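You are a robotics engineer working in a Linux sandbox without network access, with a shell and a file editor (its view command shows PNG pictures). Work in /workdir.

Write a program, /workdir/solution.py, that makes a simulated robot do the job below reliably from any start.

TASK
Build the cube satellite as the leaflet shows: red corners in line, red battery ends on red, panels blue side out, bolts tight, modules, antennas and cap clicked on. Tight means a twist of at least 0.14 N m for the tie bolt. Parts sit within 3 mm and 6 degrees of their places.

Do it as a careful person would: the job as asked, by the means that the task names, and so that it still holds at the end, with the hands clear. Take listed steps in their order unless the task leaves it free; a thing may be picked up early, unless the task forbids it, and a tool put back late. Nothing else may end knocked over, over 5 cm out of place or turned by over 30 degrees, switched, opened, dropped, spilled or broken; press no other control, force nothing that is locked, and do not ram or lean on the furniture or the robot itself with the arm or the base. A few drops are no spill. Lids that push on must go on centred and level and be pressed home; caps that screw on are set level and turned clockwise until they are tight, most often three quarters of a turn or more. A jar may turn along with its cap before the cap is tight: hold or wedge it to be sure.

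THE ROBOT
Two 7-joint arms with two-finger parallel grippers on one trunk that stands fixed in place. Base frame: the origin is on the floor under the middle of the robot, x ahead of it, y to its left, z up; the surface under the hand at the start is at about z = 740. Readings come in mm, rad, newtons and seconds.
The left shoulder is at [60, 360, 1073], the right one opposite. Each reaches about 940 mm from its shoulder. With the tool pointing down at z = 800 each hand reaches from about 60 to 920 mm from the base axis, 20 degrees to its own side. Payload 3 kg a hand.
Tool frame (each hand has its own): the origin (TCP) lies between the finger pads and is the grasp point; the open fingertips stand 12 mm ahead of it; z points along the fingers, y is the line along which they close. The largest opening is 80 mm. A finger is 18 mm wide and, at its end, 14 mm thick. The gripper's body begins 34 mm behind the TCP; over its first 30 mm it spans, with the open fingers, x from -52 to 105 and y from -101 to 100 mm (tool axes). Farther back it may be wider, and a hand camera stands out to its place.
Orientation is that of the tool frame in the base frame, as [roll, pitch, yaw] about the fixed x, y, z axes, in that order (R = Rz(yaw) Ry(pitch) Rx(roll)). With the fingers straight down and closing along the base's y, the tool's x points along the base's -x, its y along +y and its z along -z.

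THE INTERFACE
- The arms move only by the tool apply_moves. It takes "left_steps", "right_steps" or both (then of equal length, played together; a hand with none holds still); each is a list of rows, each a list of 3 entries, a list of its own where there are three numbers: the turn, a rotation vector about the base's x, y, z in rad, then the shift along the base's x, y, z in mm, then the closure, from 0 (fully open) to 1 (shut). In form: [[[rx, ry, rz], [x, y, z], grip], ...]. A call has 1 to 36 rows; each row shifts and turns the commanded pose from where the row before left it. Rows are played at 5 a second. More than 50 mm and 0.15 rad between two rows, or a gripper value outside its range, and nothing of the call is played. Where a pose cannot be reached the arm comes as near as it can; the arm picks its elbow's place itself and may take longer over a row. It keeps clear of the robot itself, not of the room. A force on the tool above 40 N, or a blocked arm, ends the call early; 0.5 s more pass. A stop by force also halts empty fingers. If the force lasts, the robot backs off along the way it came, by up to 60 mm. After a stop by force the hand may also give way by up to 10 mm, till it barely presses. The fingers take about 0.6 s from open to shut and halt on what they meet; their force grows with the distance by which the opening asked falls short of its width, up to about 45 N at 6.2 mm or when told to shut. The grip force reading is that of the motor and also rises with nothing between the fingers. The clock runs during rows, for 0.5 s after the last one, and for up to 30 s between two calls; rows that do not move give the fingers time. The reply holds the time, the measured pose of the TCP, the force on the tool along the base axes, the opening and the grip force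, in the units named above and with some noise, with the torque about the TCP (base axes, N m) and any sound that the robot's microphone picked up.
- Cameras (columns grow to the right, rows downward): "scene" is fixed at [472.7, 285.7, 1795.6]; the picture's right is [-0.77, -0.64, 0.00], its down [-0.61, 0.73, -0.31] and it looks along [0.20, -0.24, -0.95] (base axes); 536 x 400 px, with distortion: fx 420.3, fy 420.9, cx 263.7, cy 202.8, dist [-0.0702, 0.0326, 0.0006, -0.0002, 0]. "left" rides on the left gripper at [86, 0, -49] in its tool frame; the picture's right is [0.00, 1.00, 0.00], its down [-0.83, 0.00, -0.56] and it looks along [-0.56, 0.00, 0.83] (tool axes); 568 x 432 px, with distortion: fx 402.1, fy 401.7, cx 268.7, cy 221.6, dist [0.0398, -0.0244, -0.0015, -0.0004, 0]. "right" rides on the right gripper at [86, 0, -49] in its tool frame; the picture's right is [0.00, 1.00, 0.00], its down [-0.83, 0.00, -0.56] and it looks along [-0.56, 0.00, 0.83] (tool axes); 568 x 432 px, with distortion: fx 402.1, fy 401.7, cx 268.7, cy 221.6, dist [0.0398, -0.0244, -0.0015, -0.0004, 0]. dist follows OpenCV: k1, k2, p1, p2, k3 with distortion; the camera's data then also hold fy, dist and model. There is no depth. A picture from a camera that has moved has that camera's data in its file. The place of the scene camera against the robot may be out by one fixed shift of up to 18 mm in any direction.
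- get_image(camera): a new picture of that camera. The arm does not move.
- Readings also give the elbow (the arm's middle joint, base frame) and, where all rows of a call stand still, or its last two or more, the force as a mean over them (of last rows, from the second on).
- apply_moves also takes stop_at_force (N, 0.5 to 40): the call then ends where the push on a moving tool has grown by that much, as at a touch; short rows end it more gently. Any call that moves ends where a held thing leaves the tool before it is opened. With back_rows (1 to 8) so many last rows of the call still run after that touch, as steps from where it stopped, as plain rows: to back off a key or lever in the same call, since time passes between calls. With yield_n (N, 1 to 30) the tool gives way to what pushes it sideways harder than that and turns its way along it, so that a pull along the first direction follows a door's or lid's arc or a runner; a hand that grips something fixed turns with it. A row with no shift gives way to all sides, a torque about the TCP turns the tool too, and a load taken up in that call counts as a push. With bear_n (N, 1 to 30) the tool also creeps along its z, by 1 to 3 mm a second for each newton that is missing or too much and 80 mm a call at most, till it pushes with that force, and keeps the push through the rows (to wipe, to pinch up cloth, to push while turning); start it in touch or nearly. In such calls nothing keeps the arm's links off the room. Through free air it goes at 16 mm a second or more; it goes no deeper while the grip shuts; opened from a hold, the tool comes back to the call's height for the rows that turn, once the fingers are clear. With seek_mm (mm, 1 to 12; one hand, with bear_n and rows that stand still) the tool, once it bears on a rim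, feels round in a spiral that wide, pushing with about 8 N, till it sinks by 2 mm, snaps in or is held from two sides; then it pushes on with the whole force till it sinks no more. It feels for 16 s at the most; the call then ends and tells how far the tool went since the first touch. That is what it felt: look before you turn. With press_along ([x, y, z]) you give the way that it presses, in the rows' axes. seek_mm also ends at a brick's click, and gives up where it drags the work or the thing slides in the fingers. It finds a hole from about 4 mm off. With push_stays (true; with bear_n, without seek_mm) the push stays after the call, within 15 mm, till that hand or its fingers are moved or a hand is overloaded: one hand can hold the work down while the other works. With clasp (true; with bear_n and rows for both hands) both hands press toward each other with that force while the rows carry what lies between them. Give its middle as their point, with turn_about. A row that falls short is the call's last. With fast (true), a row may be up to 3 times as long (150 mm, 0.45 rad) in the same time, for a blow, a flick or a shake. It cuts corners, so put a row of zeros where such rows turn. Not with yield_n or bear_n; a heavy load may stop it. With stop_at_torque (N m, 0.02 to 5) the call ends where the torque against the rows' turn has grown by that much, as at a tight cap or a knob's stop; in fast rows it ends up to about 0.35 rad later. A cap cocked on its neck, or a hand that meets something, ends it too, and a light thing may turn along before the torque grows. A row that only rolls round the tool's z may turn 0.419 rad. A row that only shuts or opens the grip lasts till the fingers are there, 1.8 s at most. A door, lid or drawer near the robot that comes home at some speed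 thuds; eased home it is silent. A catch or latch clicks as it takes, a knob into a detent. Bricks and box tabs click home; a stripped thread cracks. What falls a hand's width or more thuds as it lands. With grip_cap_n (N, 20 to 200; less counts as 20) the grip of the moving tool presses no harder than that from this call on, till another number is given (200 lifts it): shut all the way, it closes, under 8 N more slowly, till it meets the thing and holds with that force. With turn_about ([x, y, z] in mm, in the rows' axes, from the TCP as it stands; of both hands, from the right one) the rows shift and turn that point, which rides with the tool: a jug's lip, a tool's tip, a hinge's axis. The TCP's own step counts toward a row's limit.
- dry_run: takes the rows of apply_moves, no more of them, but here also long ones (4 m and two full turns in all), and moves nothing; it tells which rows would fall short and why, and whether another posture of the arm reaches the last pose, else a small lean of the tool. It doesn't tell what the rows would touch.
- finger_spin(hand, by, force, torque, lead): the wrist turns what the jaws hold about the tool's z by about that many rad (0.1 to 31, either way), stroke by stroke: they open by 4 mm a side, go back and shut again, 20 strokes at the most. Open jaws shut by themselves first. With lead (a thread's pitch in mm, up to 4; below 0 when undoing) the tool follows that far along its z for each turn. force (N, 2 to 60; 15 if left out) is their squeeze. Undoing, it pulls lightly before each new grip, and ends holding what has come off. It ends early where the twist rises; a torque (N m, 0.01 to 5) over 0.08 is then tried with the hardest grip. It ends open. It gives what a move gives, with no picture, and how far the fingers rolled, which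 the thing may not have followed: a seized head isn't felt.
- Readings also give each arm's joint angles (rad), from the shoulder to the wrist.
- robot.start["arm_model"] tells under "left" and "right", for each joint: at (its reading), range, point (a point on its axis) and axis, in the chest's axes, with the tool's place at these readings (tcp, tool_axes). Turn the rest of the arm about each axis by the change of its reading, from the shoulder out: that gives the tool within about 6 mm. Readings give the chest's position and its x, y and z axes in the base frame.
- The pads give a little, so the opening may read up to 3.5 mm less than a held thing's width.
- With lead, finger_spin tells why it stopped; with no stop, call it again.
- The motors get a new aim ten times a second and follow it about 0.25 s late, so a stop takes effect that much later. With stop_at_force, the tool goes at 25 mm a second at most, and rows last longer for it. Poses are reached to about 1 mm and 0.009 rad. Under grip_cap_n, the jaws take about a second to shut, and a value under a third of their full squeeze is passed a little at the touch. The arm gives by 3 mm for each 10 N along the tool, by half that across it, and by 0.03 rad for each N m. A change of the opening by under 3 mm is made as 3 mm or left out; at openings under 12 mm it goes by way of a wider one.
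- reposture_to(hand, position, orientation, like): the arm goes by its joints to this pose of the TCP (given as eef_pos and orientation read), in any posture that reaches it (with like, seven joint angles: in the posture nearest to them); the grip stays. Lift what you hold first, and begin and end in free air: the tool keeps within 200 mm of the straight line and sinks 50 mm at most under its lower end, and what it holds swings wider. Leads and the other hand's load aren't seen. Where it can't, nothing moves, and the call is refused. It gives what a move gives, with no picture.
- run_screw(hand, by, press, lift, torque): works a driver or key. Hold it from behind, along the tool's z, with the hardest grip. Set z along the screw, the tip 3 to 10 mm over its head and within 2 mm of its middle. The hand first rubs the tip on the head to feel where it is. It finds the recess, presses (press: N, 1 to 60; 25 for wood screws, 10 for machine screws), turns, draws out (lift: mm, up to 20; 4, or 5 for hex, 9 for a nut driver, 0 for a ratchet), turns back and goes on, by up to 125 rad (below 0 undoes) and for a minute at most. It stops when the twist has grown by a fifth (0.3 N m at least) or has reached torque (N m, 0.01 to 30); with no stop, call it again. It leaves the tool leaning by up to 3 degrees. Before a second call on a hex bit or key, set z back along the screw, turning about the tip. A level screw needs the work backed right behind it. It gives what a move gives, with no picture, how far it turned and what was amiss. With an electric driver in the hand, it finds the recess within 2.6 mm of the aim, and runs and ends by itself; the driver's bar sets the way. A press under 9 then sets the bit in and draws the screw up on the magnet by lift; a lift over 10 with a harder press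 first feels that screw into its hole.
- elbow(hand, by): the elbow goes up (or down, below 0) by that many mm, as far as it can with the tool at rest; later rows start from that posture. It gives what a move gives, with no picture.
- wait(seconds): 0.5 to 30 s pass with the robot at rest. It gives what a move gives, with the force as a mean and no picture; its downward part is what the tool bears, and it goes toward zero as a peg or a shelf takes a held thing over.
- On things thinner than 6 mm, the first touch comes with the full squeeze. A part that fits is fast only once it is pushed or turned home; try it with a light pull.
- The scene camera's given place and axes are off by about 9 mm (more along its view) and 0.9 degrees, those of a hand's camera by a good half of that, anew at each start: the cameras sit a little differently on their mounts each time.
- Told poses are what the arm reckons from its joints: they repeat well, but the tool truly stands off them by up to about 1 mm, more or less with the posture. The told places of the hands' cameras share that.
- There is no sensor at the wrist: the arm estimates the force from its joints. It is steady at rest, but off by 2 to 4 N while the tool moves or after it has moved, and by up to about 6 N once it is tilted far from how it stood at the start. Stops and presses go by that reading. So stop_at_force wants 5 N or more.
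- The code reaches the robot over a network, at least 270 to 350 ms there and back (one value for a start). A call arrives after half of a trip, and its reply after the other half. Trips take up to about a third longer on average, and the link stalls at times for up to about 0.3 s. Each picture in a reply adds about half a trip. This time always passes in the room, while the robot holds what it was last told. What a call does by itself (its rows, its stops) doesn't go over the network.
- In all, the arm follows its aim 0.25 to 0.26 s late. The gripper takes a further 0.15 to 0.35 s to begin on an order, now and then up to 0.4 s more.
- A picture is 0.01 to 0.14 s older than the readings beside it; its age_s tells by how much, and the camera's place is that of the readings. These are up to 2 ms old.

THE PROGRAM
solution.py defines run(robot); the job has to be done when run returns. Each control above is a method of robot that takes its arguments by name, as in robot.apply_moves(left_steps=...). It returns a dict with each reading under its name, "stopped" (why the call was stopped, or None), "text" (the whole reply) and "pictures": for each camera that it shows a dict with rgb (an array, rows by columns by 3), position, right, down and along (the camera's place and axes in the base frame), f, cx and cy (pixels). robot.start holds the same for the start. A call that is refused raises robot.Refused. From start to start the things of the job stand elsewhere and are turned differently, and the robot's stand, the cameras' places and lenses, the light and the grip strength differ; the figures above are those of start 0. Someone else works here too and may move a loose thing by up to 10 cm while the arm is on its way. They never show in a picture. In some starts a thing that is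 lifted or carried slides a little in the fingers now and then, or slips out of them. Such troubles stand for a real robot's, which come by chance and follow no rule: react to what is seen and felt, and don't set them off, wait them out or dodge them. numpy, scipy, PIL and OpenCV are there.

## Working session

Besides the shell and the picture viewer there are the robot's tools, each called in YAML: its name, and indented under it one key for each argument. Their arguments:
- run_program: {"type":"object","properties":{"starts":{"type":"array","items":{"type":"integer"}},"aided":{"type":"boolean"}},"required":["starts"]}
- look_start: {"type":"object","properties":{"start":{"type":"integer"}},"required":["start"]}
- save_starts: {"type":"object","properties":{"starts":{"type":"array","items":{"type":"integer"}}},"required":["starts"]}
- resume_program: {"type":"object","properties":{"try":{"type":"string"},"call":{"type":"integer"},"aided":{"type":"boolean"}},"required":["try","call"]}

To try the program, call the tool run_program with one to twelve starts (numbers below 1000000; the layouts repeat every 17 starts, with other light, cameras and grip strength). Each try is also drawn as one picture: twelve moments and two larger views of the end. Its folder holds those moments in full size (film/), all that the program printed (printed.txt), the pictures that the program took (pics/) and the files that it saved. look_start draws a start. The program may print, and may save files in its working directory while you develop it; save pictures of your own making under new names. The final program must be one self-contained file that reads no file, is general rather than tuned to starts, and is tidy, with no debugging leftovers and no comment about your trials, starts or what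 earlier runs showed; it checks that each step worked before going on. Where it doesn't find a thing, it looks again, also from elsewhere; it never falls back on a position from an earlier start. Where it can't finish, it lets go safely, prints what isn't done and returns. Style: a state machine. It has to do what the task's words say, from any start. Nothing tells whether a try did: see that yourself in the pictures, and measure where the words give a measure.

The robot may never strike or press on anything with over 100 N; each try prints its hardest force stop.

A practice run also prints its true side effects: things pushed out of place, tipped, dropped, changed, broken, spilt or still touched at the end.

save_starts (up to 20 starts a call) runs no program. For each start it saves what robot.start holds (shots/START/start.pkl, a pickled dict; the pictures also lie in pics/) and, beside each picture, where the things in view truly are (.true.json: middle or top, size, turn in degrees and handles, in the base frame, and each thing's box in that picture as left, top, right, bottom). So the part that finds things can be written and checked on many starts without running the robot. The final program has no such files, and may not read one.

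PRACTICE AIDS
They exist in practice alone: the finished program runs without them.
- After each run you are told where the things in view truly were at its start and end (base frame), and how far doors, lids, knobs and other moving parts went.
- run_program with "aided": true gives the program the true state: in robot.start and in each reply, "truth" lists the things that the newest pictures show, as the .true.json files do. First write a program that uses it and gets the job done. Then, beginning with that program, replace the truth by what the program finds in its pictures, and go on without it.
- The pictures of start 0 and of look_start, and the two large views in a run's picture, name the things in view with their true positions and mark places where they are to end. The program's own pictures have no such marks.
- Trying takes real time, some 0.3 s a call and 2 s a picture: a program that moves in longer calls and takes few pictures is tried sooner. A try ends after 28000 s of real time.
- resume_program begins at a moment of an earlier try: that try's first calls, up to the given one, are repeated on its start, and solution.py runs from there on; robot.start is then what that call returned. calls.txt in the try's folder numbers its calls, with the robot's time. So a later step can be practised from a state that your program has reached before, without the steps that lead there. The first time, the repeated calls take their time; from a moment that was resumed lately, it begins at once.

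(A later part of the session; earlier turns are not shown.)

```bash
cd /workdir; cat src/a_geometry.py src/b_shapes.py; cat dev/hooks.py dev/r.py dev/h1.py dev/build.py
```

```text
"""Builds the cube satellite of the leaflet with two arms and their cameras.

Every thing is a shape of boxes and cylinders. The shapes are fitted to the
pictures, on the table and in the fingers, and grips and ways are planned
against them. The state machine at the end takes each part through
find, pick, carry, set, secure and check. Lengths are in mm.
"""
import contextlib
import functools
import itertools
from collections import namedtuple

import cv2
import numpy as np
from numpy.linalg import inv, norm
from scipy.ndimage import maximum_filter1d
from scipy.optimize import least_squares
from scipy.spatial.transform import Rotation

# ---------------------------------------------------------------- geometry

X, Y, UP = np.eye(3)
TABLE = 740.0


def turn(vector):
    return Rotation.from_rotvec(vector).as_matrix()


def turn_of(matrix):
    return Rotation.from_matrix(matrix).as_rotvec()


def pose(point=(0, 0, 0), axes=np.eye(3)):
    result = np.eye(4)
    result[:3, :3], result[:3, 3] = axes, point
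    return result


def at(x=0.0, y=0.0, z=0.0, yaw=0.0, pitch=0.0, roll=0.0):
    """A pose from a place and three angles in degrees."""
    angles = Rotation.from_euler('xyz', (roll, pitch, yaw), degrees=True)
    return pose((x, y, z), angles.as_matrix())


def tool(x=0.0, y=0.0, z=0.0, yaw=0.0, lean=0.0):
    """Fingers down. Yaw 0 has the camera behind; a lean raises the camera."""
    return at(x, y, z, yaw, 180 + lean)


def shifted(where, by):
    result = np.array(where)
    result[..., :3, 3] += by
    return result


def placed(where, points):
    return np.asarray(points) @ where[:3, :3].T + where[:3, 3]


def unit(vectors):
    return vectors / (norm(vectors, axis=-1, keepdims=True) + 1e-9)


def nudged(where, twist, frame):
    """The pose after a small shift and turn given in another frame."""
    return frame @ pose(twist[:3], turn(twist[3:])) @ inv(frame) @ where


def apart(a, b):
    """Distance and angle in degrees between two poses."""
    return (norm(a[:3, 3] - b[:3, 3]),
            np.degrees(norm(turn_of(a[:3, :3].T @ b[:3, :3]))))


def halfway(a, b):
    return pose((a[:3, 3] + b[:3, 3]) / 2, a[:3, :3] @ turn(turn_of(a[:3, :3].T @ b[:3, :3]) / 2))


def tilt_of(where):
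    return np.degrees(np.arccos(np.clip(where[..., 2, 2], -1, 1)))


def yaw_of(where):
    return np.degrees(np.arctan2(where[1, 0], where[0, 0]))


# ------------------------------------------------------------------ shapes

Solid = namedtuple('Solid', 'middle half is_round colour')
PAINT = 0.3


def box(x, y, z, colour='grey'):
    """Each size is a pair of bounds, or one number for plus and minus it."""
    bounds = np.array([(-s, s) if np.isscalar(s) else sorted(s) for s in (x, y, z)])
    return Solid(bounds.mean(1), (bounds[:, 1] - bounds[:, 0]) / 2, False, colour)


def rod(x, y, radius, z, colour='grey'):
    return box((x - radius, x + radius), (y - radius, y + radius), z, colour)._replace(is_round=True)


def coat(level):
    """The bounds of paint on a face."""
    return level - np.sign(level) * PAINT, level + np.sign(level) * 0.02


def moved(solids, by):
    return [solid._replace(middle=solid.middle + by) for solid in solids]


def spread(half, spacing):
    count = max(1, round(2 * half / spacing))
    return (2 * np.arange(count) + 1 - count) * half / count


def edges_of(solid, spacing):
    """Yields point, direction, the two faces' normals and a sideways radius."""
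    middle, half = solid.middle, solid.half
    if solid.is_round:
        for angle in spread(np.pi, min(0.7, spacing / half[0])):
            out = np.array([np.cos(angle), np.sin(angle), 0])
            for end in (UP, -UP):
                yield middle + out * half[0] + end * half[2], np.cross(UP, out), end, out, 0
        for z, side in itertools.product(spread(half[2], spacing), (1, -1)):
            if half[2] > 1:
                yield middle + UP * z, UP, X, -X, side * half[0]
        return
    for k, a, b in itertools.product(range(3), (1, -1), (1, -1)):
        along, one, other = np.roll(np.eye(3), -k, axis=0)
        for s in spread(half[k], spacing) if half[k] > 0.9 else ():
            yield middle + along * s + (a * one + b * other) * half, along, a * one, b * other, 0


def faces_of(solid, spacing):
    """Yields point and normal."""
    middle, half = solid.middle, solid.half
    if solid.is_round:
        for angle, z in itertools.product(spread(np.pi, min(1, spacing / half[0])),
                                          spread(half[2], spacing)):
            out = np.array([np.cos(angle), np.sin(angle), 0])
            if half[2] > 1:
                yield middle + out * half[0] + UP * z, out
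    for k, sign in itertools.product([2] if solid.is_round else range(3), (1, -1)):
        out, one, other = np.roll(np.eye(3), -k, axis=0)
        for a, b in itertools.product(spread(half @ one, spacing), spread(half @ other, spacing)):
            fits = np.hypot(a, b) < 0.85 * half[0] if solid.is_round else True
            if fits and min(half @ one, half @ other) > 0.7:
                yield middle + sign * out * half + a * one + b * other, sign * out


class Body:
    """Solids that rays can meet."""

    def __init__(self, solids):
        self.solids = solids
        self.middle, self.half, self.is_round, self.colour = map(np.array, zip(*solids))
        low, high = (self.middle - self.half).min(0), (self.middle + self.half).max(0)
        self.centre, self.radius = (low + high) / 2, norm(high - low) / 2

    def first_hit(self, origins, rays, grow=0.0):
        """For each ray, at how many of its lengths its line enters a solid."""
        rays = np.atleast_2d(rays) + 1e-7
        origins = np.atleast_2d(origins)
        half = np.maximum(self.half + np.reshape(grow, (-1, 1)), 0)
        start = [origins[:, k, None] - self.middle[:, k] for k in range(3)]
        near, far = -np.inf, np.inf
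        for k in range(3):
            middle, width = -start[k] / rays[:, k, None], half[:, k] / abs(rays[:, k, None])
            near, far = np.maximum(near, middle - width), np.minimum(far, middle + width)
        k = self.is_round
        if k.any():
            x, y, dx, dy = start[0][:, k], start[1][:, k], rays[:, :1], rays[:, 1:2]
            a, b = dx * dx + dy * dy, x * dx + y * dy
            root = np.sqrt(np.maximum(b * b - a * (x * x + y * y - half[k, 0] ** 2), 0))
            near[:, k] = np.maximum(near[:, k], (-b - root) / a)
            far[:, k] = np.minimum(far[:, k], (-b + root) / a)
        return np.where(near < far, near, np.inf).min(1)

    def lowest(self, where):
        """The height of the body's lowest point at a pose."""
        rise = abs(where[2, :3])
        round_drop = self.half[:, 2] * rise[2] + self.half[:, 0] * norm(rise[:2])
        return (placed(where, self.middle)[:, 2] - np.where(self.is_round, round_drop, self.half @ rise)).min()

    def colour_at(self, points):
        """The colour of the last solid around each point; '' in the air."""
        offset = abs(points[:, None] - self.middle)
        inside = (offset < self.half).all(2)
        inside &= ~self.is_round | (norm(offset[..., :2], axis=2) < self.half[:, 0])
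        last = len(self.solids) - 1 - inside[:, ::-1].argmax(1)
        return np.where(inside.any(1), self.colour[last], '')


class Shape(Body):
    """A body with points along its edges and on its faces.

    A search starts from patches of the key colour, of about the given area,
    that show at one of the anchors. A fit with the merit sure counts as found.
    """

    def __init__(self, solids, spacing, key=None, area=0, anchors=((0, 0, 0),), sure=1.0):
        super().__init__(solids)
        self.key, self.area, self.anchors, self.sure = key, area, np.array(anchors, float), sure
        rows = [row for solid in solids for row in edges_of(solid, spacing)]
        point, along, one, other, side = map(np.array, zip(*rows))
        air, left, right, core = (self.colour_at(point + 0.1 * (a * one + b * other))
                                  for a, b in ((1, 1), (1, -1), (-1, 1), (-1, -1)))
        smooth = ((air == left) & (right == core)) | ((air == right) & (left == core))
        keep = (((air == '') | (left == '') | (right == '')) & ~smooth) | (side != 0)
        self.edge, self.along, self.side = point[keep], along[keep], side[keep]
        self.flanks = one[keep], other[keep]
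        rows = [row for solid in solids for row in faces_of(solid, 1.6 * spacing)]
        point, normal = map(np.array, zip(*rows))
        keep = self.colour_at(point + 0.1 * normal) == ''
        self.skin = np.vstack([self.edge[self.side == 0], point[keep]])
        colour = self.colour_at(point - 0.1 * normal)
        keep &= np.isin(colour, list(HUES) + ['dark'])
        self.face, self.normal, self.face_colour = point[keep], normal[keep], colour[keep]

    def outline(self, where, eye):
        """Edge points and their directions as seen from eye."""
        points, along = placed(where, self.edge), self.along @ where[:3, :3].T
        return points + self.side[:, None] * unit(np.cross(along, eye - points)), along


# Hue in degrees, its tolerance and the least saturation of each colour.
HUES = {'red': (353, 17, 0.35), 'orange': (19, 10, 0.5), 'yellow': (45, 15, 0.4),
        'green': (140, 28, 0.27), 'teal': (184, 17, 0.35), 'blue': (219, 16, 0.42),
        'purple': (268, 21, 0.3)}
CORNERS = [(1, 1), (1, -1), (-1, -1), (-1, 1)]
STOREY, SLOT, HOLE, PEG = 28.0, 46.4, 43.0, 37.0


def plate(height):
    """The square plate with four holes and a red corner, as on the jig and the top."""
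    red = [box(x, y, (0, height + 0.02), 'red') for x, y in (
        ((-50.02, -39), (22, 39)), ((-39, -24), (26, 50.02)))]
    holes = [rod(HOLE * a, HOLE * b, 2.6, coat(height), 'dark') for a, b in CORNERS]
    return [box(50, 50, (0, height))] + red + holes


def deck(colour):
    solids = [box(44.5, 36, (1, 2.6), colour), box(36, 44.5, (1, 2.6), colour)]
    for a, b in CORNERS:
        paint = 'red' if (a, b) == (-1, 1) else 'grey'
        solids += [box((36 * a, 50 * a), (36 * b, 50 * b), (0, STOREY), paint),
                   rod(HOLE * a, HOLE * b, 2.85, coat(STOREY), 'dark')]
        for low, high in ((48, 50), (42.5, 44.7)):
            solids += [box((33 * a, 36 * a), (low * b, high * b), (0, STOREY), paint),
                       box((low * a, high * a), (33 * b, 36 * b), (0, STOREY), paint)]
    for y in (39, -39):
        solids += [rod(8, y, 4.5, (2, STOREY), 'brass'), rod(8, y, 2, (STOREY, 32))]
    return solids


def filled(holder, part, slots, area):
    """The shape of a holder with a part in each slot, in the parts' axes."""
    axes = slots[0][:3, :3]
    points = [slot[:3, 3] @ axes for slot in slots]
    solids = [solid._replace(middle=solid.middle @ axes, half=abs(solid.half @ axes)) for solid in holder.solids]
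    solids += [solid for point in points for solid in moved(part.solids, point)]
    return Shape(solids, 4, part.key, area, points + part.anchors[0], 1.1)


@functools.lru_cache(maxsize=None)
def stacked(base, *storeys):
    """One shape for a base and the storeys on it."""
    solids = [solid for k, storey in enumerate(storeys) for solid in moved(storey.solids, k * STOREY * UP)]
    return Shape(base.solids + solids, 4) if storeys else base


def battery_deck():
    solids = deck('yellow') + [box(5.9, 20, (2, 24), 'dark')]
    for a in (1, -1):
        solids += [box((20.5 * a, 38.5 * a), (-33, -8.7), coat(2.6), 'red'),
                   box((24 * a, 35 * a), (-35.5, -33.5), (2, 16), 'red'),
                   box((24 * a, 35 * a), (33.5, 35.5), (2, 16))]
        solids += [box((x * a - 1, x * a + 1), (y - 3.3, y + 3.3), (2, 11), 'dark')
                   for x in (19.3, 39.7) for y in (24, -24)]
    return Shape(solids, 4, 'yellow', 5000)


def socket_deck(colour):
    rim = [box((-37.35, -34.6), 18.35, (2, 9)), box((-17.4, -14.65), 18.35, (2, 9)),
           box((-37.35, -14.65), (15.6, 18.35), (2, 9)), box((-37.35, -14.65), (-18.35, -15.6), (2, 9))]
    return Shape(deck(colour) + rim + [box((2, 22), 18, (2, 23))], 4, colour, 5000)


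def module(colour):
    solids = [box(8, 15, (0.4, 20.4), colour), box(5, 11, (20.1, 20.7), 'dark')]
    return Shape(solids, 2, colour, 700, [(0, 0, 10)])


BOLT_SOLIDS = [rod(0, 0, 2.5, (0, 100)), rod(0, 0, 9.7, (99.8, 111.5), 'dark')]
ANTENNA_SOLIDS = [rod(0, 0, 6.7, (1, 21), 'yellow'), rod(0, 0, 5, (0, 24), 'yellow'),
                  rod(0, 0, 2, (24, 76.5), 'dark')]
PANEL_SOLIDS = [box(1, 35.2, (2.5, 80.3)), box(1, 32.8, (0, 82.8)),
                box(coat(-1), 32, (4, 79), 'gold'), box(coat(-1.02), 27.7, (7.6, 39.9), 'dark'),
                box(coat(-1.02), 27.7, (42.8, 75.2), 'dark')]
BOLT_SLOTS = [at(0, y, 4) for y in (66, 22, -22, -66)]
ANTENNA_SLOTS = [at(0, y, 4) for y in (20, -20)]
PANEL_SLOTS = [at(x, y, 4) for x in (-24, 24) for y in (46, -46)]
CELL_SLOTS = [at(x, 0, 15, roll=90) for x in (-21, 21)]


class Catalogue:
    """The shapes of the parts and their holders."""

    def __init__(self):
        self.jig = Shape(
            [box(69.8, 77.6, (-22, -11), 'dark'), box(13.8, 69.5, (-12, -3.4))] + moved(plate(12), -12 * UP),
            4, 'red', 500, [(-34, 35, 0)])
        self.jig.marks = [(50 * a, 50 * b, 0) for a, b in CORNERS]
        self.pads = Shape([box((8.5, 8.75), (40 * side, 49.35 * side), (-5.5, 9.7), 'dark') for side in (1, -1)], 0.7)
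        self.pads.marks = [(8.75, 49.35 * side, 9.7) for side in (1, -1)]
        self.yellow = battery_deck()
        self.green, self.blue = socket_deck('green'), socket_deck('blue')
        self.top = Shape(
            plate(6) + [rod(0, 0, 11.8, (6, 20.8), 'dark')]
            + [rod(x, 0, 3, (6, 13.3), 'yellow') for x in (PEG, -PEG)]
            + [rod(8, y, 2.45, coat(6), 'dark') for y in (39, -39)], 3, 'red', 500, [(-34, 35, 6)])
        self.orange, self.purple = module('orange'), module('purple')
        self.cell = Shape([rod(0, 0, 9, (-32.2, 20), 'teal'), rod(0, 0, 9, (20, 31.5), 'red')],
                          2.5, 'teal', 950, [(0, 0, -6)])
        self.cap = Shape([rod(0, 0, 14.5, (0, 16), 'red')], 2, 'red', 850, [(0, 0, 8)], 1.15)
        self.bolt = Shape(BOLT_SOLIDS, 2.5, 'dark', 400, [(0, 0, 106)])
        self.antenna = Shape(ANTENNA_SOLIDS, 2, 'yellow', 250, [(0, 0, 12)])
        self.panel = Shape(PANEL_SOLIDS, 3, 'dark', 3000, [(0, 0, 41.5)], 1.1)
        self.cradle = Shape([box(38, 36, (0, 4.5))] + [
            box((x - 1.5, x + 1.5), (y - 2.5, y + 2.5), (4, 12))
            for x in (-32, -10, 10, 32) for y in (21, -21)], 4)
        self.bolt_block = Shape([box(14, 82, (0, 44.4))], 5)
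        self.antenna_stand = Shape([box(14, 34, (0, 4.5))], 3)
        self.panel_rack = Shape([box(35, 90, (0, 4))] + [
            solid for slot in PANEL_SLOTS for solid in moved(
                [box(5.3, 40, (0, 16)), box(1.5, 36.5, coat(16), 'slot')], slot[:3, 3])], 5)




# ---- development hooks
import pickle, time, traceback, sys
np.set_printoptions(precision=2, suppress=True, linewidth=220)
OUT = open(DEV.get('out', 'out.txt'), 'w'); T00 = time.time(); NOW = dict(t=0, call=0, truth=[], job=None); FITS = []; LOOKS = []
def P(*a): print(*a, file=OUT, flush=True)
def ps(T): return 'None' if T is None else '(%.1f %.1f %.1f y%.1f t%.1f)' % (*T[:3, 3], yaw_of(T), tilt_of(T))
def hs(T): return '(%.1f %.1f %.1f y%.0f l%.0f)' % (*T[:3, 3], np.degrees(np.arctan2(-T[1, 0] - T[0, 1], T[1, 1] - T[0, 0])), (180 - tilt_of(T)) * -np.sign(T[2, 0] * -1 or 1))
def name_of(shape):
    w = NOW['job'].world
    for t in w.things:
        if t.shape is shape: return t.name
        if getattr(t, 'full', None) is shape: return t.name + '+'
class Spy:
    def __init__(s, robot): s.robot, s.start, s.Refused = robot, robot.start, robot.Refused
    def __getattr__(s, name):
        def f(**kw):
            NOW['call'] += 1
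            r = getattr(s.robot, name)(**kw)
            NOW['t'] = r.get('time', NOW['t']) or NOW['t']
            t = r.get('truth')
            if t: NOW['truth'] = t.get('things', []) if isinstance(t, dict) else t
            extra = [l[:150] for l in r['text'].split('\n') if not l.startswith(('left_', 'right_', 'time', 'chest')) and 'joints allow' not in l and l.strip()]
            if name in ('apply_moves', 'finger_spin'):
                h = kw.get('hand') or ('left' if 'left_steps' in kw else 'right')
                T = pose(r[h + '_eef_pos'] + NOW['job'].hands.arms[h == 'right'].bias, Rotation.from_euler('xyz', r[h + '_orientation']).as_matrix())
                P('      #%d %s n%d%s %s gap %.1f gf %.0f F %s' % (NOW['call'], h[0], len(kw.get(h + '_steps', [])), ' f%g' % kw['stop_at_force'] if 'stop_at_force' in kw else '', hs(T), r[h + '_finger_gap'], r[h + '_gripper_force'], np.round(r[h + '_contact_force']).astype(int).tolist()), *extra)
            elif name == 'dry_run' and 'every row' not in r['text']: P('      #%d dry' % NOW['call'], r['text'][:200])
            return r
        return f
_look = Arm.look
def look(s):
    p = _look(s); p.info = dict(call=NOW['call'], side=s.side, hand=p.hand, gain=s.gain, gap=s.gap)
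    LOOKS.append(dict(p.info, camera=p.camera)); P('      #%d look %s %s' % (NOW['call'], s.side[0], hs(p.hand))); return p
Arm.look = look
DEPTH = [0]
def logged(name):
    inner = globals()[name]
    def f(pictures, shape, where, scene, *a, **kw):
        DEPTH[0] += 1; t = time.process_time()
        try: r = inner(pictures, shape, where, scene, *a, **kw)
        finally: DEPTH[0] -= 1
        if not DEPTH[0] and pictures:
            fits = r if name == 'search' else [r]
            if name != 'refine' or DEV.get('refine'):
                for g in fits[:2]: P('    [%d] %s %s %s e%.2f c%.2f n%d%s %.1fs' % (len(FITS), name, name_of(shape), ps(g.pose), g.edges, g.colour, g.count, '' if name == 'search' else ' d%s' % (g.pose[:3, 3] - where[:3, 3]).round(1), time.process_time() - t))
            FITS.append(dict(f=name, pics=[dict(getattr(p, 'info', {}), camera=p.camera) for p in pictures], shape=name_of(shape), where=where, scene=[(name_of(s), T) for s, T in scene], a=a, kw=kw, fits=[tuple(g) for g in fits[:3]]))
        return r
    globals()[name] = f
for _n in ('track', 'search', 'refine'): logged(_n)
_step = Job.step
def step(s, state):
    P('%s t%.0f cpu%.0f rt%.0f tries %g' % (state.__name__.upper(), NOW['t'], time.process_time(), time.time() - T00, s.tries), s.part.name if s.part else '')
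    before = s.mishap; nxt = _step(s, state); n = state.__name__
    if s.mishap is not before: P('  !! MISHAP', type(s.mishap).__name__, s.mishap); NOW.setdefault('mishaps', []).append('%s:%s' % (s.part.name if s.part else '', str(s.mishap)[:45]))
    if n == 'calibrate':
        for a in s.hands.arms: P('  mount', a.side, a.mount[:3, 3] - MOUNT[:3, 3], 1000 * turn_of(MOUNT[:3, :3].T @ a.mount[:3, :3]), 'jig', ps(s.world.jig.pose), 'bias', a.bias)
    if n == 'take_stock':
        for t in s.world.things: P('  ', t.name, ps(t.pose))
        if DEV.get('only'):
            s.todo = [p for i, p in enumerate(s.world.places) if i in DEV['only']]
            if DEV.get('rehost'): DEV['rehost'](s)
    if nxt == s.approach: m = s.move; P('  plan', s.part.name, ps(s.part.pose), m.arm.side, 'cost %.1f' % m.cost, 'w', m.grip.width, 'pick', hs(m.hand), 'put', hs(m.place.above(m.place.release) @ m.spin @ inv(s.part.pose) @ m.hand), 'to', ps(m.place.pose), 'FINAL' if m.place in s.todo else 'RELAY')
    if n in ('pick', 'align') and s.held is not None: P('  held', ps(s.arm.pose @ s.held), 'in hand', (s.held @ np.append(s.part.shape.centre, 1))[:3], 'feeler', s.feeler)
    if n == 'lower' and s.held is not None:
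        P('  lowered', 'BLOCKED' if nxt != s.release else 'in', 'h %.1f' % (s.arm.pose[2, 3] - s.hand_at(0)[2, 3]))
        if nxt != s.release: NOW['blocked'] = NOW.get('blocked', []) + [s.part.name.split()[0]]
    if n in ('check', 'locate', 'tighten') and s.part.pose is not None:
        pl = s.part.place or (s.move.place if s.move else None)
        P('  rests', ps(s.part.pose), *(('vs seat', *[np.round(v, 1) for v in s.part.kind.apart(s.part.pose, pl.pose)]) if pl else ()), 'fast', s.part.fast)
    if n in ('approach', 'align', 'check', 'locate') and s.part.last_seen is not None:
        c = s.part.last_seen if s.held is None else placed(s.arm.pose @ s.held, s.part.shape.centre)
        l = [t for t in NOW['truth'] if s.part.name.split()[0] in t['name']]
        if l: t = min(l, key=lambda t: norm(t['centre'] - c)); P('  truth', t['centre'], t['yaw'], t['tilt'], 'mine', c.round(1))
    if n in ('choose', 'finish') and DEV.get('save', True): pickle.dump(FITS, open('fits.pkl', 'wb'))
    if DEV.get('after'): nxt = DEV['after'](s, n, nxt)
    return nxt
Job.step = step
def run(robot):
    job = NOW['job'] = Job(Spy(robot))
    try: job.run()
    except Exception: P(traceback.format_exc()); print('CRASH', traceback.format_exc()[-300:])
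    if DEV.get('save', True): pickle.dump(FITS, open('fits.pkl', 'wb'))
    if DEV.get('save', True): pickle.dump(dict(looks=LOOKS, things=[(t.name, t.pose) for t in job.world.things]), open('looks.pkl', 'wb'))
    print('t%.0f rt%.0f' % (NOW['t'], time.time() - T00), 'blocked', ','.join(NOW.get('blocked', [])), '| mishaps', NOW.get('mishaps'))
exec(open('/workdir/dev/t.py').read())
@functools.lru_cache(None)
def files_of(run):
    calls=[int(l.split()[0][1:]) for l in open(f'/workdir/runs/{run}/out.txt') if ' look ' in l and l.strip().startswith('#')]
    return dict(zip(calls,[f[:-4] for f in sorted(glob.glob(f'/workdir/runs/{run}/pics/*.png'),key=lambda f:int(os.path.basename(f).split('_')[0])) if '/000_' not in f]))
def raw_of(run,call,side=None):
    f=files_of(run)[call]
    raw=json.load(open(f+'.json')); raw['rgb']=cv2.imread(f+'.png')[:,:,::-1]; return raw
def pic_of(run,info):
    return Picture(raw_of(run,info['call']),info['hand'],inv(info['hand'])@info['camera'],info['gain'],info['gap'])
def fits_of(run): return pickle.load(open(f'/workdir/runs/{run}/fits.pkl','rb'))
W=World()
def shape_of(name):
    for t in W.things:
        if t.name==name: return t.shape
        if t.name+'+'==name: return t.full
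exec(open('/workdir/dev/r.py').read())
ims=[]
for a in sys.argv[1:]:
    s,call=a.split(':'); run=s if '_' in s else '027_start'+s; F=[f for f in fits_of(run) if f['pics'][0].get('call')==int(call) and f['f']=='track']; f=F[0]
    p=pic_of(run,f['pics'][0]); sh=shape_of(f['shape'])
    uv=p.project(placed(f['where'],sh.skin))[0]; lo=np.clip(uv.min(0)-25,0,None).astype(int); hi=np.minimum(uv.max(0)+25,p.size).astype(int); z=400/max(hi-lo)
    for T,lab in ((None,a),(f['where'],'prior'),(f['fits'][0][0],'fit')):
        im=cv2.resize(np.uint8(np.clip(p.rgb*150,0,255))[lo[1]:hi[1],lo[0]:hi[0]],None,fx=z,fy=z,interpolation=cv2.INTER_CUBIC)
        if T is not None:
            e=Edges(p,sh,T,[],2)
            for q,o in zip((p.project(e.points)[0]-lo+.5)*z-.5,e.matched()): cv2.circle(im,(int(round(q[0])),int(round(q[1]))),1,(0,255,0) if o else (255,0,255),-1)
        cv2.putText(im,lab,(3,12),0,0.45,(255,255,0),1); ims.append(im)
show(ims,3)
"""build.py [final | 'DEV dict source' | @file]"""
import glob,sys
src=''.join(open(f).read() for f in sorted(glob.glob('/workdir/src/[a-y]_*.py')))
arg=sys.argv[1] if len(sys.argv)>1 else '{}'
if arg!='final': src+='\n\n'+(open(arg[1:]).read() if arg[0]=='@' else 'DEV = '+arg)+'\n'+open('/workdir/dev/hooks.py').read()
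compile(src,'solution.py','exec'); open('/workdir/solution.py','w').write(src); print(len(src.splitlines()),'lines')
```

```bash
cd /workdir; ls -t dev | head -12; ls runs/028_start6 runs/027_start6; head -5 runs/028_start6/calls.txt; grep -n "resume\|arm_model" dev/*.py tmp/*.py 2>/dev/null | head -20; cat dev/lg.py dev/lo.py
```

```text
h2.py
h1.py
lo.py
lg.py
hooks.py
a1.py
sub.py
c1.py
mock.py
p1.py
l2.py
l1.py
runs/027_start6:
calls.txt
film
film.png
fits.pkl
looks.pkl
out.txt
pics
printed.txt
solution.py

runs/028_start6:
calls.txt
film
film.png
out.txt
pics
printed.txt
solution.py
1 3.3 s apply_moves
2 4.5 s apply_moves
3 5.8 s apply_moves
4 7.0 s apply_moves
5 8.2 s apply_moves
dev/mock.py:45:        s.start=dict(s.reply(),arm_model=st['arm_model'],pictures={h:s.pic(h) for h in s.T}); s.start['chest position']=st['chest position']
dev/x8.py:16:    P(robot.start['arm_model']['right'])
tmp/sol_dev.py:706:        self.shoulder = np.add(robot.start['chest position'], robot.start['arm_model'][side]['point'][0])
import sys,re
# lg.py run from_pattern [n] [-v]: condensed log
run,pat=sys.argv[1:3]; n=int(sys.argv[3]) if len(sys.argv)>3 else 60; v='-v' in sys.argv
L=open(f'/workdir/runs/{run}/out.txt' if not run.startswith('tmp') else f'/workdir/{run}/out.txt').read().split('\n')
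i=int(pat) if pat.isdigit() else next(i for i,l in enumerate(L) if re.search(pat,l)); out=[]
for k,l in enumerate(L[i:],i):
    l=re.sub(r'stops so far: \d+, the hardest at \d+ N ?','',l); l=re.sub(r'stopped in row (\d+) \(\w+ hand\): the force on the tool changed.*',r'TOUCH row \1',l); l=re.sub(r' cpu\d+ rt\d+','',l); l=re.sub(r' \d+\.\ds$','',l)
    if not v and (l.strip().startswith('#') and not re.search('TOUCH|heard|stopped|spin|twist|reach|look',l)): continue
    if l[:1].isupper(): l='%d %s'%(k,l)
    out.append(re.sub(r' +',' ',l)[:190])
    if len(out)>=n: break
print('\n'.join(out))
import sys,re
# lo.py part runs...: one line per lowering
pat=sys.argv[1]
for run in sys.argv[2:]:
    print('==',run); cur=None
    for k,l in enumerate(open(f'/workdir/runs/{run}/out.txt')):
        if l[:1].isupper():
            if cur and not l.startswith('LOWER'): print(re.sub(r' +',' ',cur)); cur=None
            if l.startswith('ALIGN') and re.search(pat,l): cur='%d %s'%(k,l.split()[6][:6])
            continue
        if cur is None: continue
        m=re.search(r'#(\d+) look (\w) \((.*?)\)',l)
        if m: cur+=' #%s %s %s'%(m[1],m[2],' '.join(m[3].split()[3:]))
        m=re.search(r'track None.* e(\S+) .*d(\[.*?\])',l)
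        if m: cur+=' err'+m[2]
        m=re.search(r'in hand (\[.*?\]) feeler (\d+)',l)
        if m: cur+=' inh%s f%s'%(m[1],m[2])
        m=re.search(r'truth \[(.*?)\] (\S+) (\S+) mine \[(.*?)\]',l)
        if m: a=[float(x) for x in m[1].replace(',',' ').split()]; b=[float(x) for x in m[4].split()]; cur+=' T-M(%.1f %.1f %.1f) tilt %s'%(*[x-y for x,y in zip(a,b)],m[3])
        m=re.search(r'#\d+ \w n\d+ f\d+ \((\S+ \S+ \S+) .*F (\[.*?\])(.*)',l)
        if m: cur+=' > %s F%s%s'%(m[1],m[2].replace(',',''),'!' if 'stopped' in m[3] else '')
        m=re.search(r'lowered (\w+) h (\S+)',l)
        if m: cur+=' X' if m[1]!='in' else ' IN '+m[2]
```

```bash
cd /workdir; grep -n "TIGHTEN" runs/027_start6/out.txt | head -3; grep -n "mount" runs/027_start6/out.txt; awk '/TIGHTEN/{c++} c>=1' runs/027_start6/out.txt | head -40 | cut -c1-330; cat dev/mock.py
```

```text
1175:TIGHTEN t928 cpu84 rt1883 tries 0 bolt
1192:TIGHTEN t1072 cpu85 rt2153 tries 1 bolt
1208:TIGHTEN t1113 cpu85 rt2242 tries 2 bolt
55:  mount left [-1.12  4.05  0.08] [ 0.23  5.85 -6.67] jig (770.0 99.7 762.0 y-0.0 t0.0) bias [0.   0.   0.11]
56:  mount right [ 1.71  0.29 -4.58] [ 8.02  0.42 -4.94] jig (770.0 99.7 762.0 y-0.0 t0.0) bias [ 0.1  -0.47 -0.01]
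TIGHTEN t928 cpu84 rt1883 tries 0 bolt
      #456 l n14 (812.7 142.8 916.9 y-0 l-0) gap 29.9 gf 0 F [0, 0, 2]
      #457 look l (812.7 142.8 916.9 y-0 l-0)
    [996] track None (770.0 99.6 762.4 y-0.0 t0.1) e0.84 c0.87 n162 d[-0.1 -0.1  0.4] 0.2s
      #458 l n3 (812.9 143.1 889.5 y-0 l-0) gap 29.9 gf 0 F [0, 1, 1]
      #459 l n6 f7 (812.9 142.8 872.4 y-0 l-0) gap 29.9 gf 0 F [0, 0, 1]
      #460 l n0 (813.3 142.4 870.2 y139 l-1) gap 30.9 gf 0 F [0, 1, 1] fingers rolled: 19.548 strokes: 7
      #461 l n0 (813.0 142.4 868.4 y139 l-1) gap 30.9 gf 0 F [-1, 1, 1] fingers rolled: 15.708 strokes: 6
      #462 l n3 (813.0 142.4 868.4 y139 l-1) gap 30.9 gf 0 F [-1, 1, 1]
      #463 l n3 (813.1 143.1 913.3 y139 l-1) gap 30.9 gf 0 F [0, 0, 1]
      #464 look l (813.1 143.1 913.3 y139 l-1)
    [997] track None (770.1 99.4 762.1 y-0.1 t0.0) e0.85 c0.84 n385 d[ 0.1 -0.3  0.1] 0.3s
  !! MISHAP Mishap a bolt is not tight
  rests (812.3 143.6 754.7 y-0.0 t0.0) vs seat [-0.8  0.9 -2.3] 0.0 fast False
RECOVER t1069 cpu85 rt2151 tries 1 bolt
      #465 l n4 (813.4 143.2 938.6 y139 l-1) gap 30.9 gf 0 F [0, 1, 0]
CHOOSE t1072 cpu85 rt2153 tries 1 bolt
TIGHTEN t1072 cpu85 rt2153 tries 1 bolt
      #466 l n30 (813.8 142.9 913.2 y0 l0) gap 30.9 gf 0 F [-1, 0, 1]
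      #467 look l (813.8 142.9 913.2 y0 l0)
    [1001] track None (770.0 99.5 762.4 y-0.0 t0.1) e0.77 c0.87 n159 d[-0.  -0.2  0.4] 0.2s
      #468 l n3 (813.3 142.2 886.8 y-0 l-0) gap 30.9 gf 0 F [0, 0, 1]
      #469 l n6 f7 (813.3 141.8 868.7 y-0 l-0) gap 30.9 gf 0 F [0, 1, 0]
      #470 l n0 (813.1 142.6 869.2 y-132 l0) gap 30.6 gf 0 F [0, 1, 1] fingers rolled: 3.334 strokes: 4 stopped: the twist at the wrist rose to the torque asked for
      #471 l n3 (813.1 142.6 869.2 y-132 l0) gap 30.6 gf 0 F [0, 1, 1]
      #472 l n3 (813.1 142.6 914.0 y-132 l0) gap 30.6 gf 0 F [0, 0, 0]
      #473 look l (813.1 142.6 914.0 y-132 l0)
    [1002] track None (770.3 99.5 762.1 y-0.1 t0.0) e0.71 c0.74 n618 d[ 0.3 -0.1  0.1] 0.3s
  !! MISHAP Mishap a bolt is not tight
  rests (812.3 142.1 754.7 y-0.0 t0.0) vs seat [-0.7 -0.5 -2.3] 0.0 fast False
RECOVER t1110 cpu85 rt2240 tries 2 bolt
      #474 l n4 (812.7 142.5 938.9 y-132 l0) gap 30.6 gf 0 F [0, 1, 0]
CHOOSE t1113 cpu85 rt2242 tries 2 bolt
TIGHTEN t1113 cpu85 rt2242 tries 2 bolt
      #475 l n19 (813.2 142.4 913.1 y0 l-0) gap 30.6 gf 0 F [0, 1, 1]
      #476 look l (813.2 142.4 913.1 y0 l-0)
    [1006] track None (770.3 99.3 762.1 y-0.1 t0.1) e0.62 c0.86 n160 d[ 0.3 -0.4  0.1] 0.2s
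      #477 l n3 (813.3 142.4 887.0 y0 l-0) gap 30.6 gf 0 F [0, 0, 0]
      #478 l n6 f7 (813.9 142.7 869.1 y-0 l-0) gap 30.6 gf 0 F [0, 2, 2]
      #479 l n0 (813.4 142.4 868.4 y-63 l-0) gap 30.9 gf 0 F [1, 1, 1] fingers rolled: 4.276 strokes: 4 stopped: the twist at the wrist rose to the torque asked for
"""mock.py layout [slip] [seed] [only]: kinematic stand-in for the robot"""
import os; os.environ['OMP_NUM_THREADS']=os.environ['OPENBLAS_NUM_THREADS']='1'
exec(open('/workdir/dev/t.py').read()); cv2.setNumThreads(1)
RGB=dict(grey=(150,150,155),red=(190,40,45),dark=(40,40,45),yellow=(205,165,25),green=(35,120,70),blue=(35,80,180),orange=(220,95,30),purple=(105,55,160),teal=(30,140,145),brass=(170,140,70),gold=(170,150,90),slot=(80,80,85))
def render(scene,cam,f=402.,size=(568,432),c=(268.7,221.6)):
    u,v=np.meshgrid(np.arange(size[0],dtype='f4'),np.arange(size[1],dtype='f4'))
    rays=np.dstack([(u-c[0])/f,(v-c[1])/f,np.ones_like(u)])@np.float32(cam[:3,:3].T); eye=cam[:3,3]
    depth=(TABLE-eye[2])/np.minimum(rays[...,2],-1e-3); img=np.empty(u.shape+(3,),'f4'); img[:]=(150,143,133)
    light=unit(np.array([.35,.5,.8])); cs=np.array(list(itertools.product((-1,1),repeat=3)))
    for body,T in scene:
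        e=placed(inv(T),eye); L=np.float32(light@T[:3,:3])
        for s in body.solids:
            q=(placed(T,s.middle+cs*s.half)-eye)@cam[:3,:3]
            if q[:,2].max()<5: continue
            p=q[:,:2]/np.maximum(q[:,2:],5)*f+c; lo=np.clip(p.min(0),0,size).astype(int); hi=np.clip(p.max(0)+2,0,size).astype(int)
            if (hi<=lo).any(): continue
            sl=np.s_[lo[1]:hi[1],lo[0]:hi[0]]; d=rays[sl]@np.float32(T[:3,:3])+1e-7; o=np.float32(e-s.middle); h=np.float32(s.half)
            m=-o/d; w=h/abs(d); n3=m-w; near=n3.max(2); far=(m+w).min(2); k=n3.argmax(2); sh=-np.sign(np.take_along_axis(d,k[...,None],2)[...,0])*L[k]
            if s.is_round:
                a=d[...,0]**2+d[...,1]**2; b=o[0]*d[...,0]+o[1]*d[...,1]; r=np.sqrt(np.maximum(b*b-a*(o[0]**2+o[1]**2-h[0]**2),0)); t=(-b-r)/a
                side=t>n3[...,2]; near=np.maximum(n3[...,2],t); far=np.minimum((m+w)[...,2],(-b+r)/a)
                sh=np.where(side,((o[0]+t*d[...,0])*L[0]+(o[1]+t*d[...,1])*L[1])/h[0],-np.sign(d[...,2])*L[2])
            hit=(near<far)&(near>0)&(near<depth[sl]+.004); depth[sl][hit]=near[hit]; img[sl][hit]=(.85+.35*sh[hit,None])*RGB[str(s.colour)]
    return np.uint8(np.clip(cv2.GaussianBlur(img,(0,0),.6)+np.random.normal(0,1.5,img.shape),0,255))
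def flat(p,G,s,h):
    if p.name=='panel' and abs(G[1,0])>.9:
        G=pose(axes=turn(np.cross(G[:3,0],Y*np.sign(G[1,0]))))@G; G[1,3]=0; s.gap[h]=1.5
    return G
class Mock:
    class Refused(Exception): pass
    def __init__(s,layout,slip,seed):
        s.rng=rng=np.random.default_rng(seed); s.slip=slip; s.w=w=World(); w.surveyed=True; s.t=0; s.notes=[]
        st=pickle.load(open(f'/workdir/shots/{layout}/start.pkl','rb')); d=json.load(open(f'/workdir/shots/{layout}/pics/000_scene.true.json')); d=d if isinstance(d,list) else d['things']
        w.jig.pose=at(770,100,762)
        for h,p in zip(w.holders,((630,-70),(730,-115),(730,-265),(844,-170))):
            h.pose=at(*p,740)
            for part,slot in zip([q for q in w.parts if q.kind is h.holds],h.slots): part.pose=slot[0].pose@(at(pitch=rng.uniform(-3,3)) if part.name=='panel' else at(pitch=rng.uniform(-1,1),roll=rng.uniform(-1,1)) if part.name!='cell' else at())
        for p in w.parts:
            if p.pose is None and p.name!='cap': t=[t for t in d if t['name'].startswith(p.name[:3])][0]; p.pose=at(*t['centre'][:2],740,t['yaw']+90)
        cap=[p for p in w.parts if p.name=='cap'][0]; cap.pose=at(*[(725,-366),(656,-253),(670,-266),(641,-314),(611,-331),(597,-253),(618,-268),(634,-310),(650,-272),(635,-349),(588,-210),(705,-329),(571,-251),(665,-321),(622,-170),(694,-336),(732,-358)][layout],740)
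        s.T={};s.gap={};s.held={};s.mount={};s.sh={}
        for h in ('left','right'):
            s.T[h]=pose(st[h+'_eef_pos'],Rotation.from_euler('xyz',st[h+'_orientation']).as_matrix()); s.gap[h]=80.; s.held[h]=None
            s.mount[h]=MOUNT@pose(rng.normal(0,1,3)*(2.5,2.5,5),turn(rng.normal(0,.006,3)))
        s.start=dict(s.reply(),arm_model=st['arm_model'],pictures={h:s.pic(h) for h in s.T}); s.start['chest position']=st['chest position']
        s.arms={h:Arm(s,h) for h in s.T}; s.fuse=None; s.meddle=[p for p in w.parts if p.name in('yellow deck','blue deck','orange module','cap','top plate') and rng.random()<slip]
        s.places=w.places+[p for h in w.holders for sl in h.slots for p in sl]; s.g=None
        for p in w.parts: p.turns=0
    def reply(s,stopped=None,text=''):
        r=dict(stopped=stopped,text=(stopped or '')+'\n'+text,time=round(s.t,1))
        for h in s.T: r.update({h+'_eef_pos':s.T[h][:3,3].round(1).tolist(),h+'_orientation':Rotation.from_matrix(s.T[h][:3,:3]).as_euler('xyz').round(3).tolist(),h+'_finger_gap':s.gap[h],h+'_gripper_force':0,h+'_contact_force':[0,0,0]})
        return r
    def pic(s,h):
        scene=s.w.scene()+[(Body([q for k in (1,-1) for g in [s.gap[h]/2] for q in (box(8.75,(k*g,k*(g+9.35)),(-5.5,9.7),'dark'),box(8.7,(k*(g+9.35),k*(g+14)),(-34,9.5)),box(8.7,(k*g,k*(g+9.35)),(-34,-5.5)))]),s.T[h])]+[(v[0].shape,s.T[k]@v[1]) for k,v in s.held.items() if v]
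        c=s.T[h]@MOUNT; return dict(rgb=render(scene,s.T[h]@s.mount[h]),position=c[:3,3],right=c[:3,0],down=c[:3,1],along=c[:3,2],f=402.,cx=268.7,cy=221.6)
    def get_image(s,camera):
        s.t+=.5; p=s.pic(camera); np.savez_compressed(f"{DIR}/{NOW['call']:03d}_{camera}",**p) if os.environ.get('PICS') else 0
        return dict(s.reply(),pictures={camera:p},truth=[dict(name=p.name,centre=placed(p.pose,p.shape.centre).round(1),yaw=round(yaw_of(p.pose),1),tilt=round(float(tilt_of(p.pose)),1)) for p in s.w.parts if p.pose is not None]+[dict(name=v[0].name,centre=placed(s.T[k]@v[1],v[0].shape.centre).round(1),yaw=0,tilt=0) for k,v in s.held.items() if v])
    def dry_run(s,**kw): return dict(text='every row is in reach')
    def note(s,m): s.notes.append(m); P('   @@',m)
    def slot_of(s,part,T):
        for pl in s.places:
            if pl.kind is part.kind and pl.host.pose is not None and (pl.host.kind is None or pl.host.place):
                d=T[:3,3]-pl.pose[:3,3]; tol={'cell':2.6,'bolt':1.3,'panel':1.4}.get(part.name,.8)+(1.5 if pl not in s.w.places else 0)
                if norm(d[:2])<tol+(2 if d[2]<pl.mouth-3 else 0) and part.kind.apart(T,pl.pose)[1]<5 and d[2]<pl.mouth+8: return pl
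    def ground(s):
        if s.g is None: s.g=s.w.ground()
        return s.g
    def drop(s,h,tumble):
        part,G=s.held[h]; T=s.T[h]@G; s.held[h]=None; pl=s.slot_of(part,T); g=s.ground()
        if pl:
            part.pose=shifted(min(pl.pose@part.kind.spins,key=lambda q:apart(q,T)[1]),UP*(2 if part.kind.clicks and not part.fast and pl in s.w.places else 0)+np.r_[s.rng.normal(0,.15,2),0]); part.place=pl if pl in s.w.places else None
        else:
            rests=part.kind.rests; rests=[r for r in rests if abs(r[2,2])<.5] if part.name in('bolt','antenna') else [part.kind.lying(at(pitch=90))] if part.name=='panel' else rests
            c=placed(T,part.shape.centre)
            if tumble and len(rests)>1: R=at(yaw=s.rng.uniform(0,360))@rests[s.rng.integers(len(rests))]; c[:2]+=s.rng.normal(0,10,2)
            else: R=min((at(yaw=y)@r@sp for r in rests for sp in part.kind.spins for y in range(0,360,3)),key=lambda q:apart(q,T)[1])
            R=shifted(R,c-placed(R,part.shape.centre)); part.pose=shifted(R,UP*g.lift(part.shape,R,0))
            if tumble and part.shape.lowest(part.pose)>TABLE+1 and s.rng.random()<.7: s.shove(part,40); part.pose=part.kind.lying(part.pose,TABLE)
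            s.note('%s lies at %s'%(part.name,ps(part.pose)))
        s.g=None
    def shove(s,part,r):
        g=s.w.ground(part)
        for k in range(500):
            T=part.kind.lying(shifted(part.pose,turn(UP*s.rng.uniform(0,7))@X*(r+k/4)),TABLE)
            if g.lift(part.shape,T,12)<12.1 and 570<T[0,3]<900: part.pose=T; s.g=None; return
    def jaws(s,h,want):
        if s.held[h]:
            if want>s.gap[h]+1: s.drop(h,False); s.gap[h]=want
            return
        if want<s.gap[h]-1:
            for p in s.w.parts:
                if p.pose is None or norm(p.pose[:3,3]-s.T[h][:3,3])>130: continue
                q=placed(inv(s.T[h])@p.pose,p.shape.skin); q=q[(abs(q[:,0])<8.75)&(q[:,2]<12)&(q[:,2]>-5)&(abs(q[:,1])<s.gap[h]/2)]
                if len(q) and np.ptp(q[:,1])>want:
                    G=shifted(inv(s.T[h])@p.pose,-Y*(q[:,1].max()+q[:,1].min())/2); s.gap[h]=float(np.ptp(q[:,1])-.5); G=flat(p,G,s,h); s.held[h]=(p,G); p.pose=p.place=None; p.fast=False; s.g=None
                    s.fuse=int(s.rng.integers(4,25)) if s.rng.random()<s.slip and p.name not in('panel','bolt','antenna') else None; return
        s.gap[h]=want
    def apply_moves(s,left_steps=None,right_steps=None,stop_at_force=None):
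        h='left' if left_steps else 'right'; rows=left_steps or right_steps; s.t+=.85; text=''; hit=False
        assert 1<=len(rows)<=36
        for r,d,g in rows:
            assert norm(d)<=50 and norm(r)<=.15 and 0<=g<=1,(r,d,g)
            s.t+=max(.2,norm(d)/25 if stop_at_force else 0); s.jaws(h,80*(1-g)); T=pose(s.T[h][:3,3]+d,turn(r)@s.T[h][:3,:3])
            if s.arms[h].slack(T)<0: s.note('short of reach %.0f'%s.arms[h].slack(T))
            for p in list(s.meddle):
                if p.pose is not None and norm(p.pose[:3,3]-T[:3,3])<120: s.meddle.remove(p); s.shove(p,s.rng.uniform(60,100)); s.note('moved '+p.name)
            need=s.ground().hand_lift(T,s.gap[h],0,0)
            if s.held[h]:
                p,G=s.held[h]; pl=s.slot_of(p,T@G); firm=(stop_at_force or 0)>15
                own=pl.pose[2,3]+(2 if p.kind.clicks and not(firm or p.fast) and pl in s.w.places else 0)-(T@G)[2,3] if pl else s.ground().lift(p.shape,T@G,0)
                if pl and firm and own>-.5 and p.kind.clicks and not p.fast: p.fast=True; text+='heard: snap\n'
                need=max(need,own)
            elif (stop_at_force or 0)>15 and need>0:
                for p in s.w.parts:
                    if p.place and p.kind.clicks and not p.fast and norm(p.pose[:2,3]-T[:2,3])<16: p.fast=True; p.pose=shifted(p.pose,-2*UP); s.g=None; text+='heard: snap\n'; need-=2
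            if need>.3 and d[2]<0 and stop_at_force: s.T[h]=shifted(T,UP*need); return s.reply('the force on the tool changed',text)
            if need>.6 and not hit and not(d[2]>0 and norm(d[:2])<.3) and norm(d)>.5: hit=True; s.note('COLLISION %.1f at %s'%(need,hs(T)))
            s.T[h]=T
            if s.held[h] and s.fuse is not None:
                s.fuse-=1
                if s.fuse<0: s.note('slip'); s.drop(h,True); s.gap[h]=0; return s.reply('the held thing left the tool',text)
        return s.reply(None,text)
    def finger_spin(s,hand,by,force,torque,lead):
        s.t+=30
        for p in s.w.parts:
            if p.name=='bolt' and p.place and norm(placed(p.pose,(0,0,105))-placed(s.T[hand],(0,0,8)))<4:
                d=min(by,31-p.turns); p.turns+=d; p.pose=shifted(p.pose,-UP*d/6.28); s.T[hand]=shifted(s.T[hand],-UP*d/6.28); s.g=None; s.gap[hand]=27.; p.fast=p.turns>=31
                return s.reply(None,'the twist at the wrist rose to the torque asked for' if p.fast else '')
        s.note('spin on nothing'); return s.reply()
if __name__=='__main__':
    a=sys.argv[1:]+[None]*4; layout,slip,seed=int(a[0]),float(a[1] or 0),int(a[2] or a[0])
    DIR=f'/workdir/tmp/mock/{layout}_{seed}'; os.makedirs(DIR,exist_ok=True); os.chdir(DIR)
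    DEV=eval(a[3] or '{}'); exec(open('/workdir/dev/hooks.py').read())
    m=Mock(layout,slip,seed); run(m)
    print(layout,seed,'undone',[p.name for p in m.w.parts if not p.place or (p.kind.clicks or p.name=='bolt') and not p.fast],m.notes)
```

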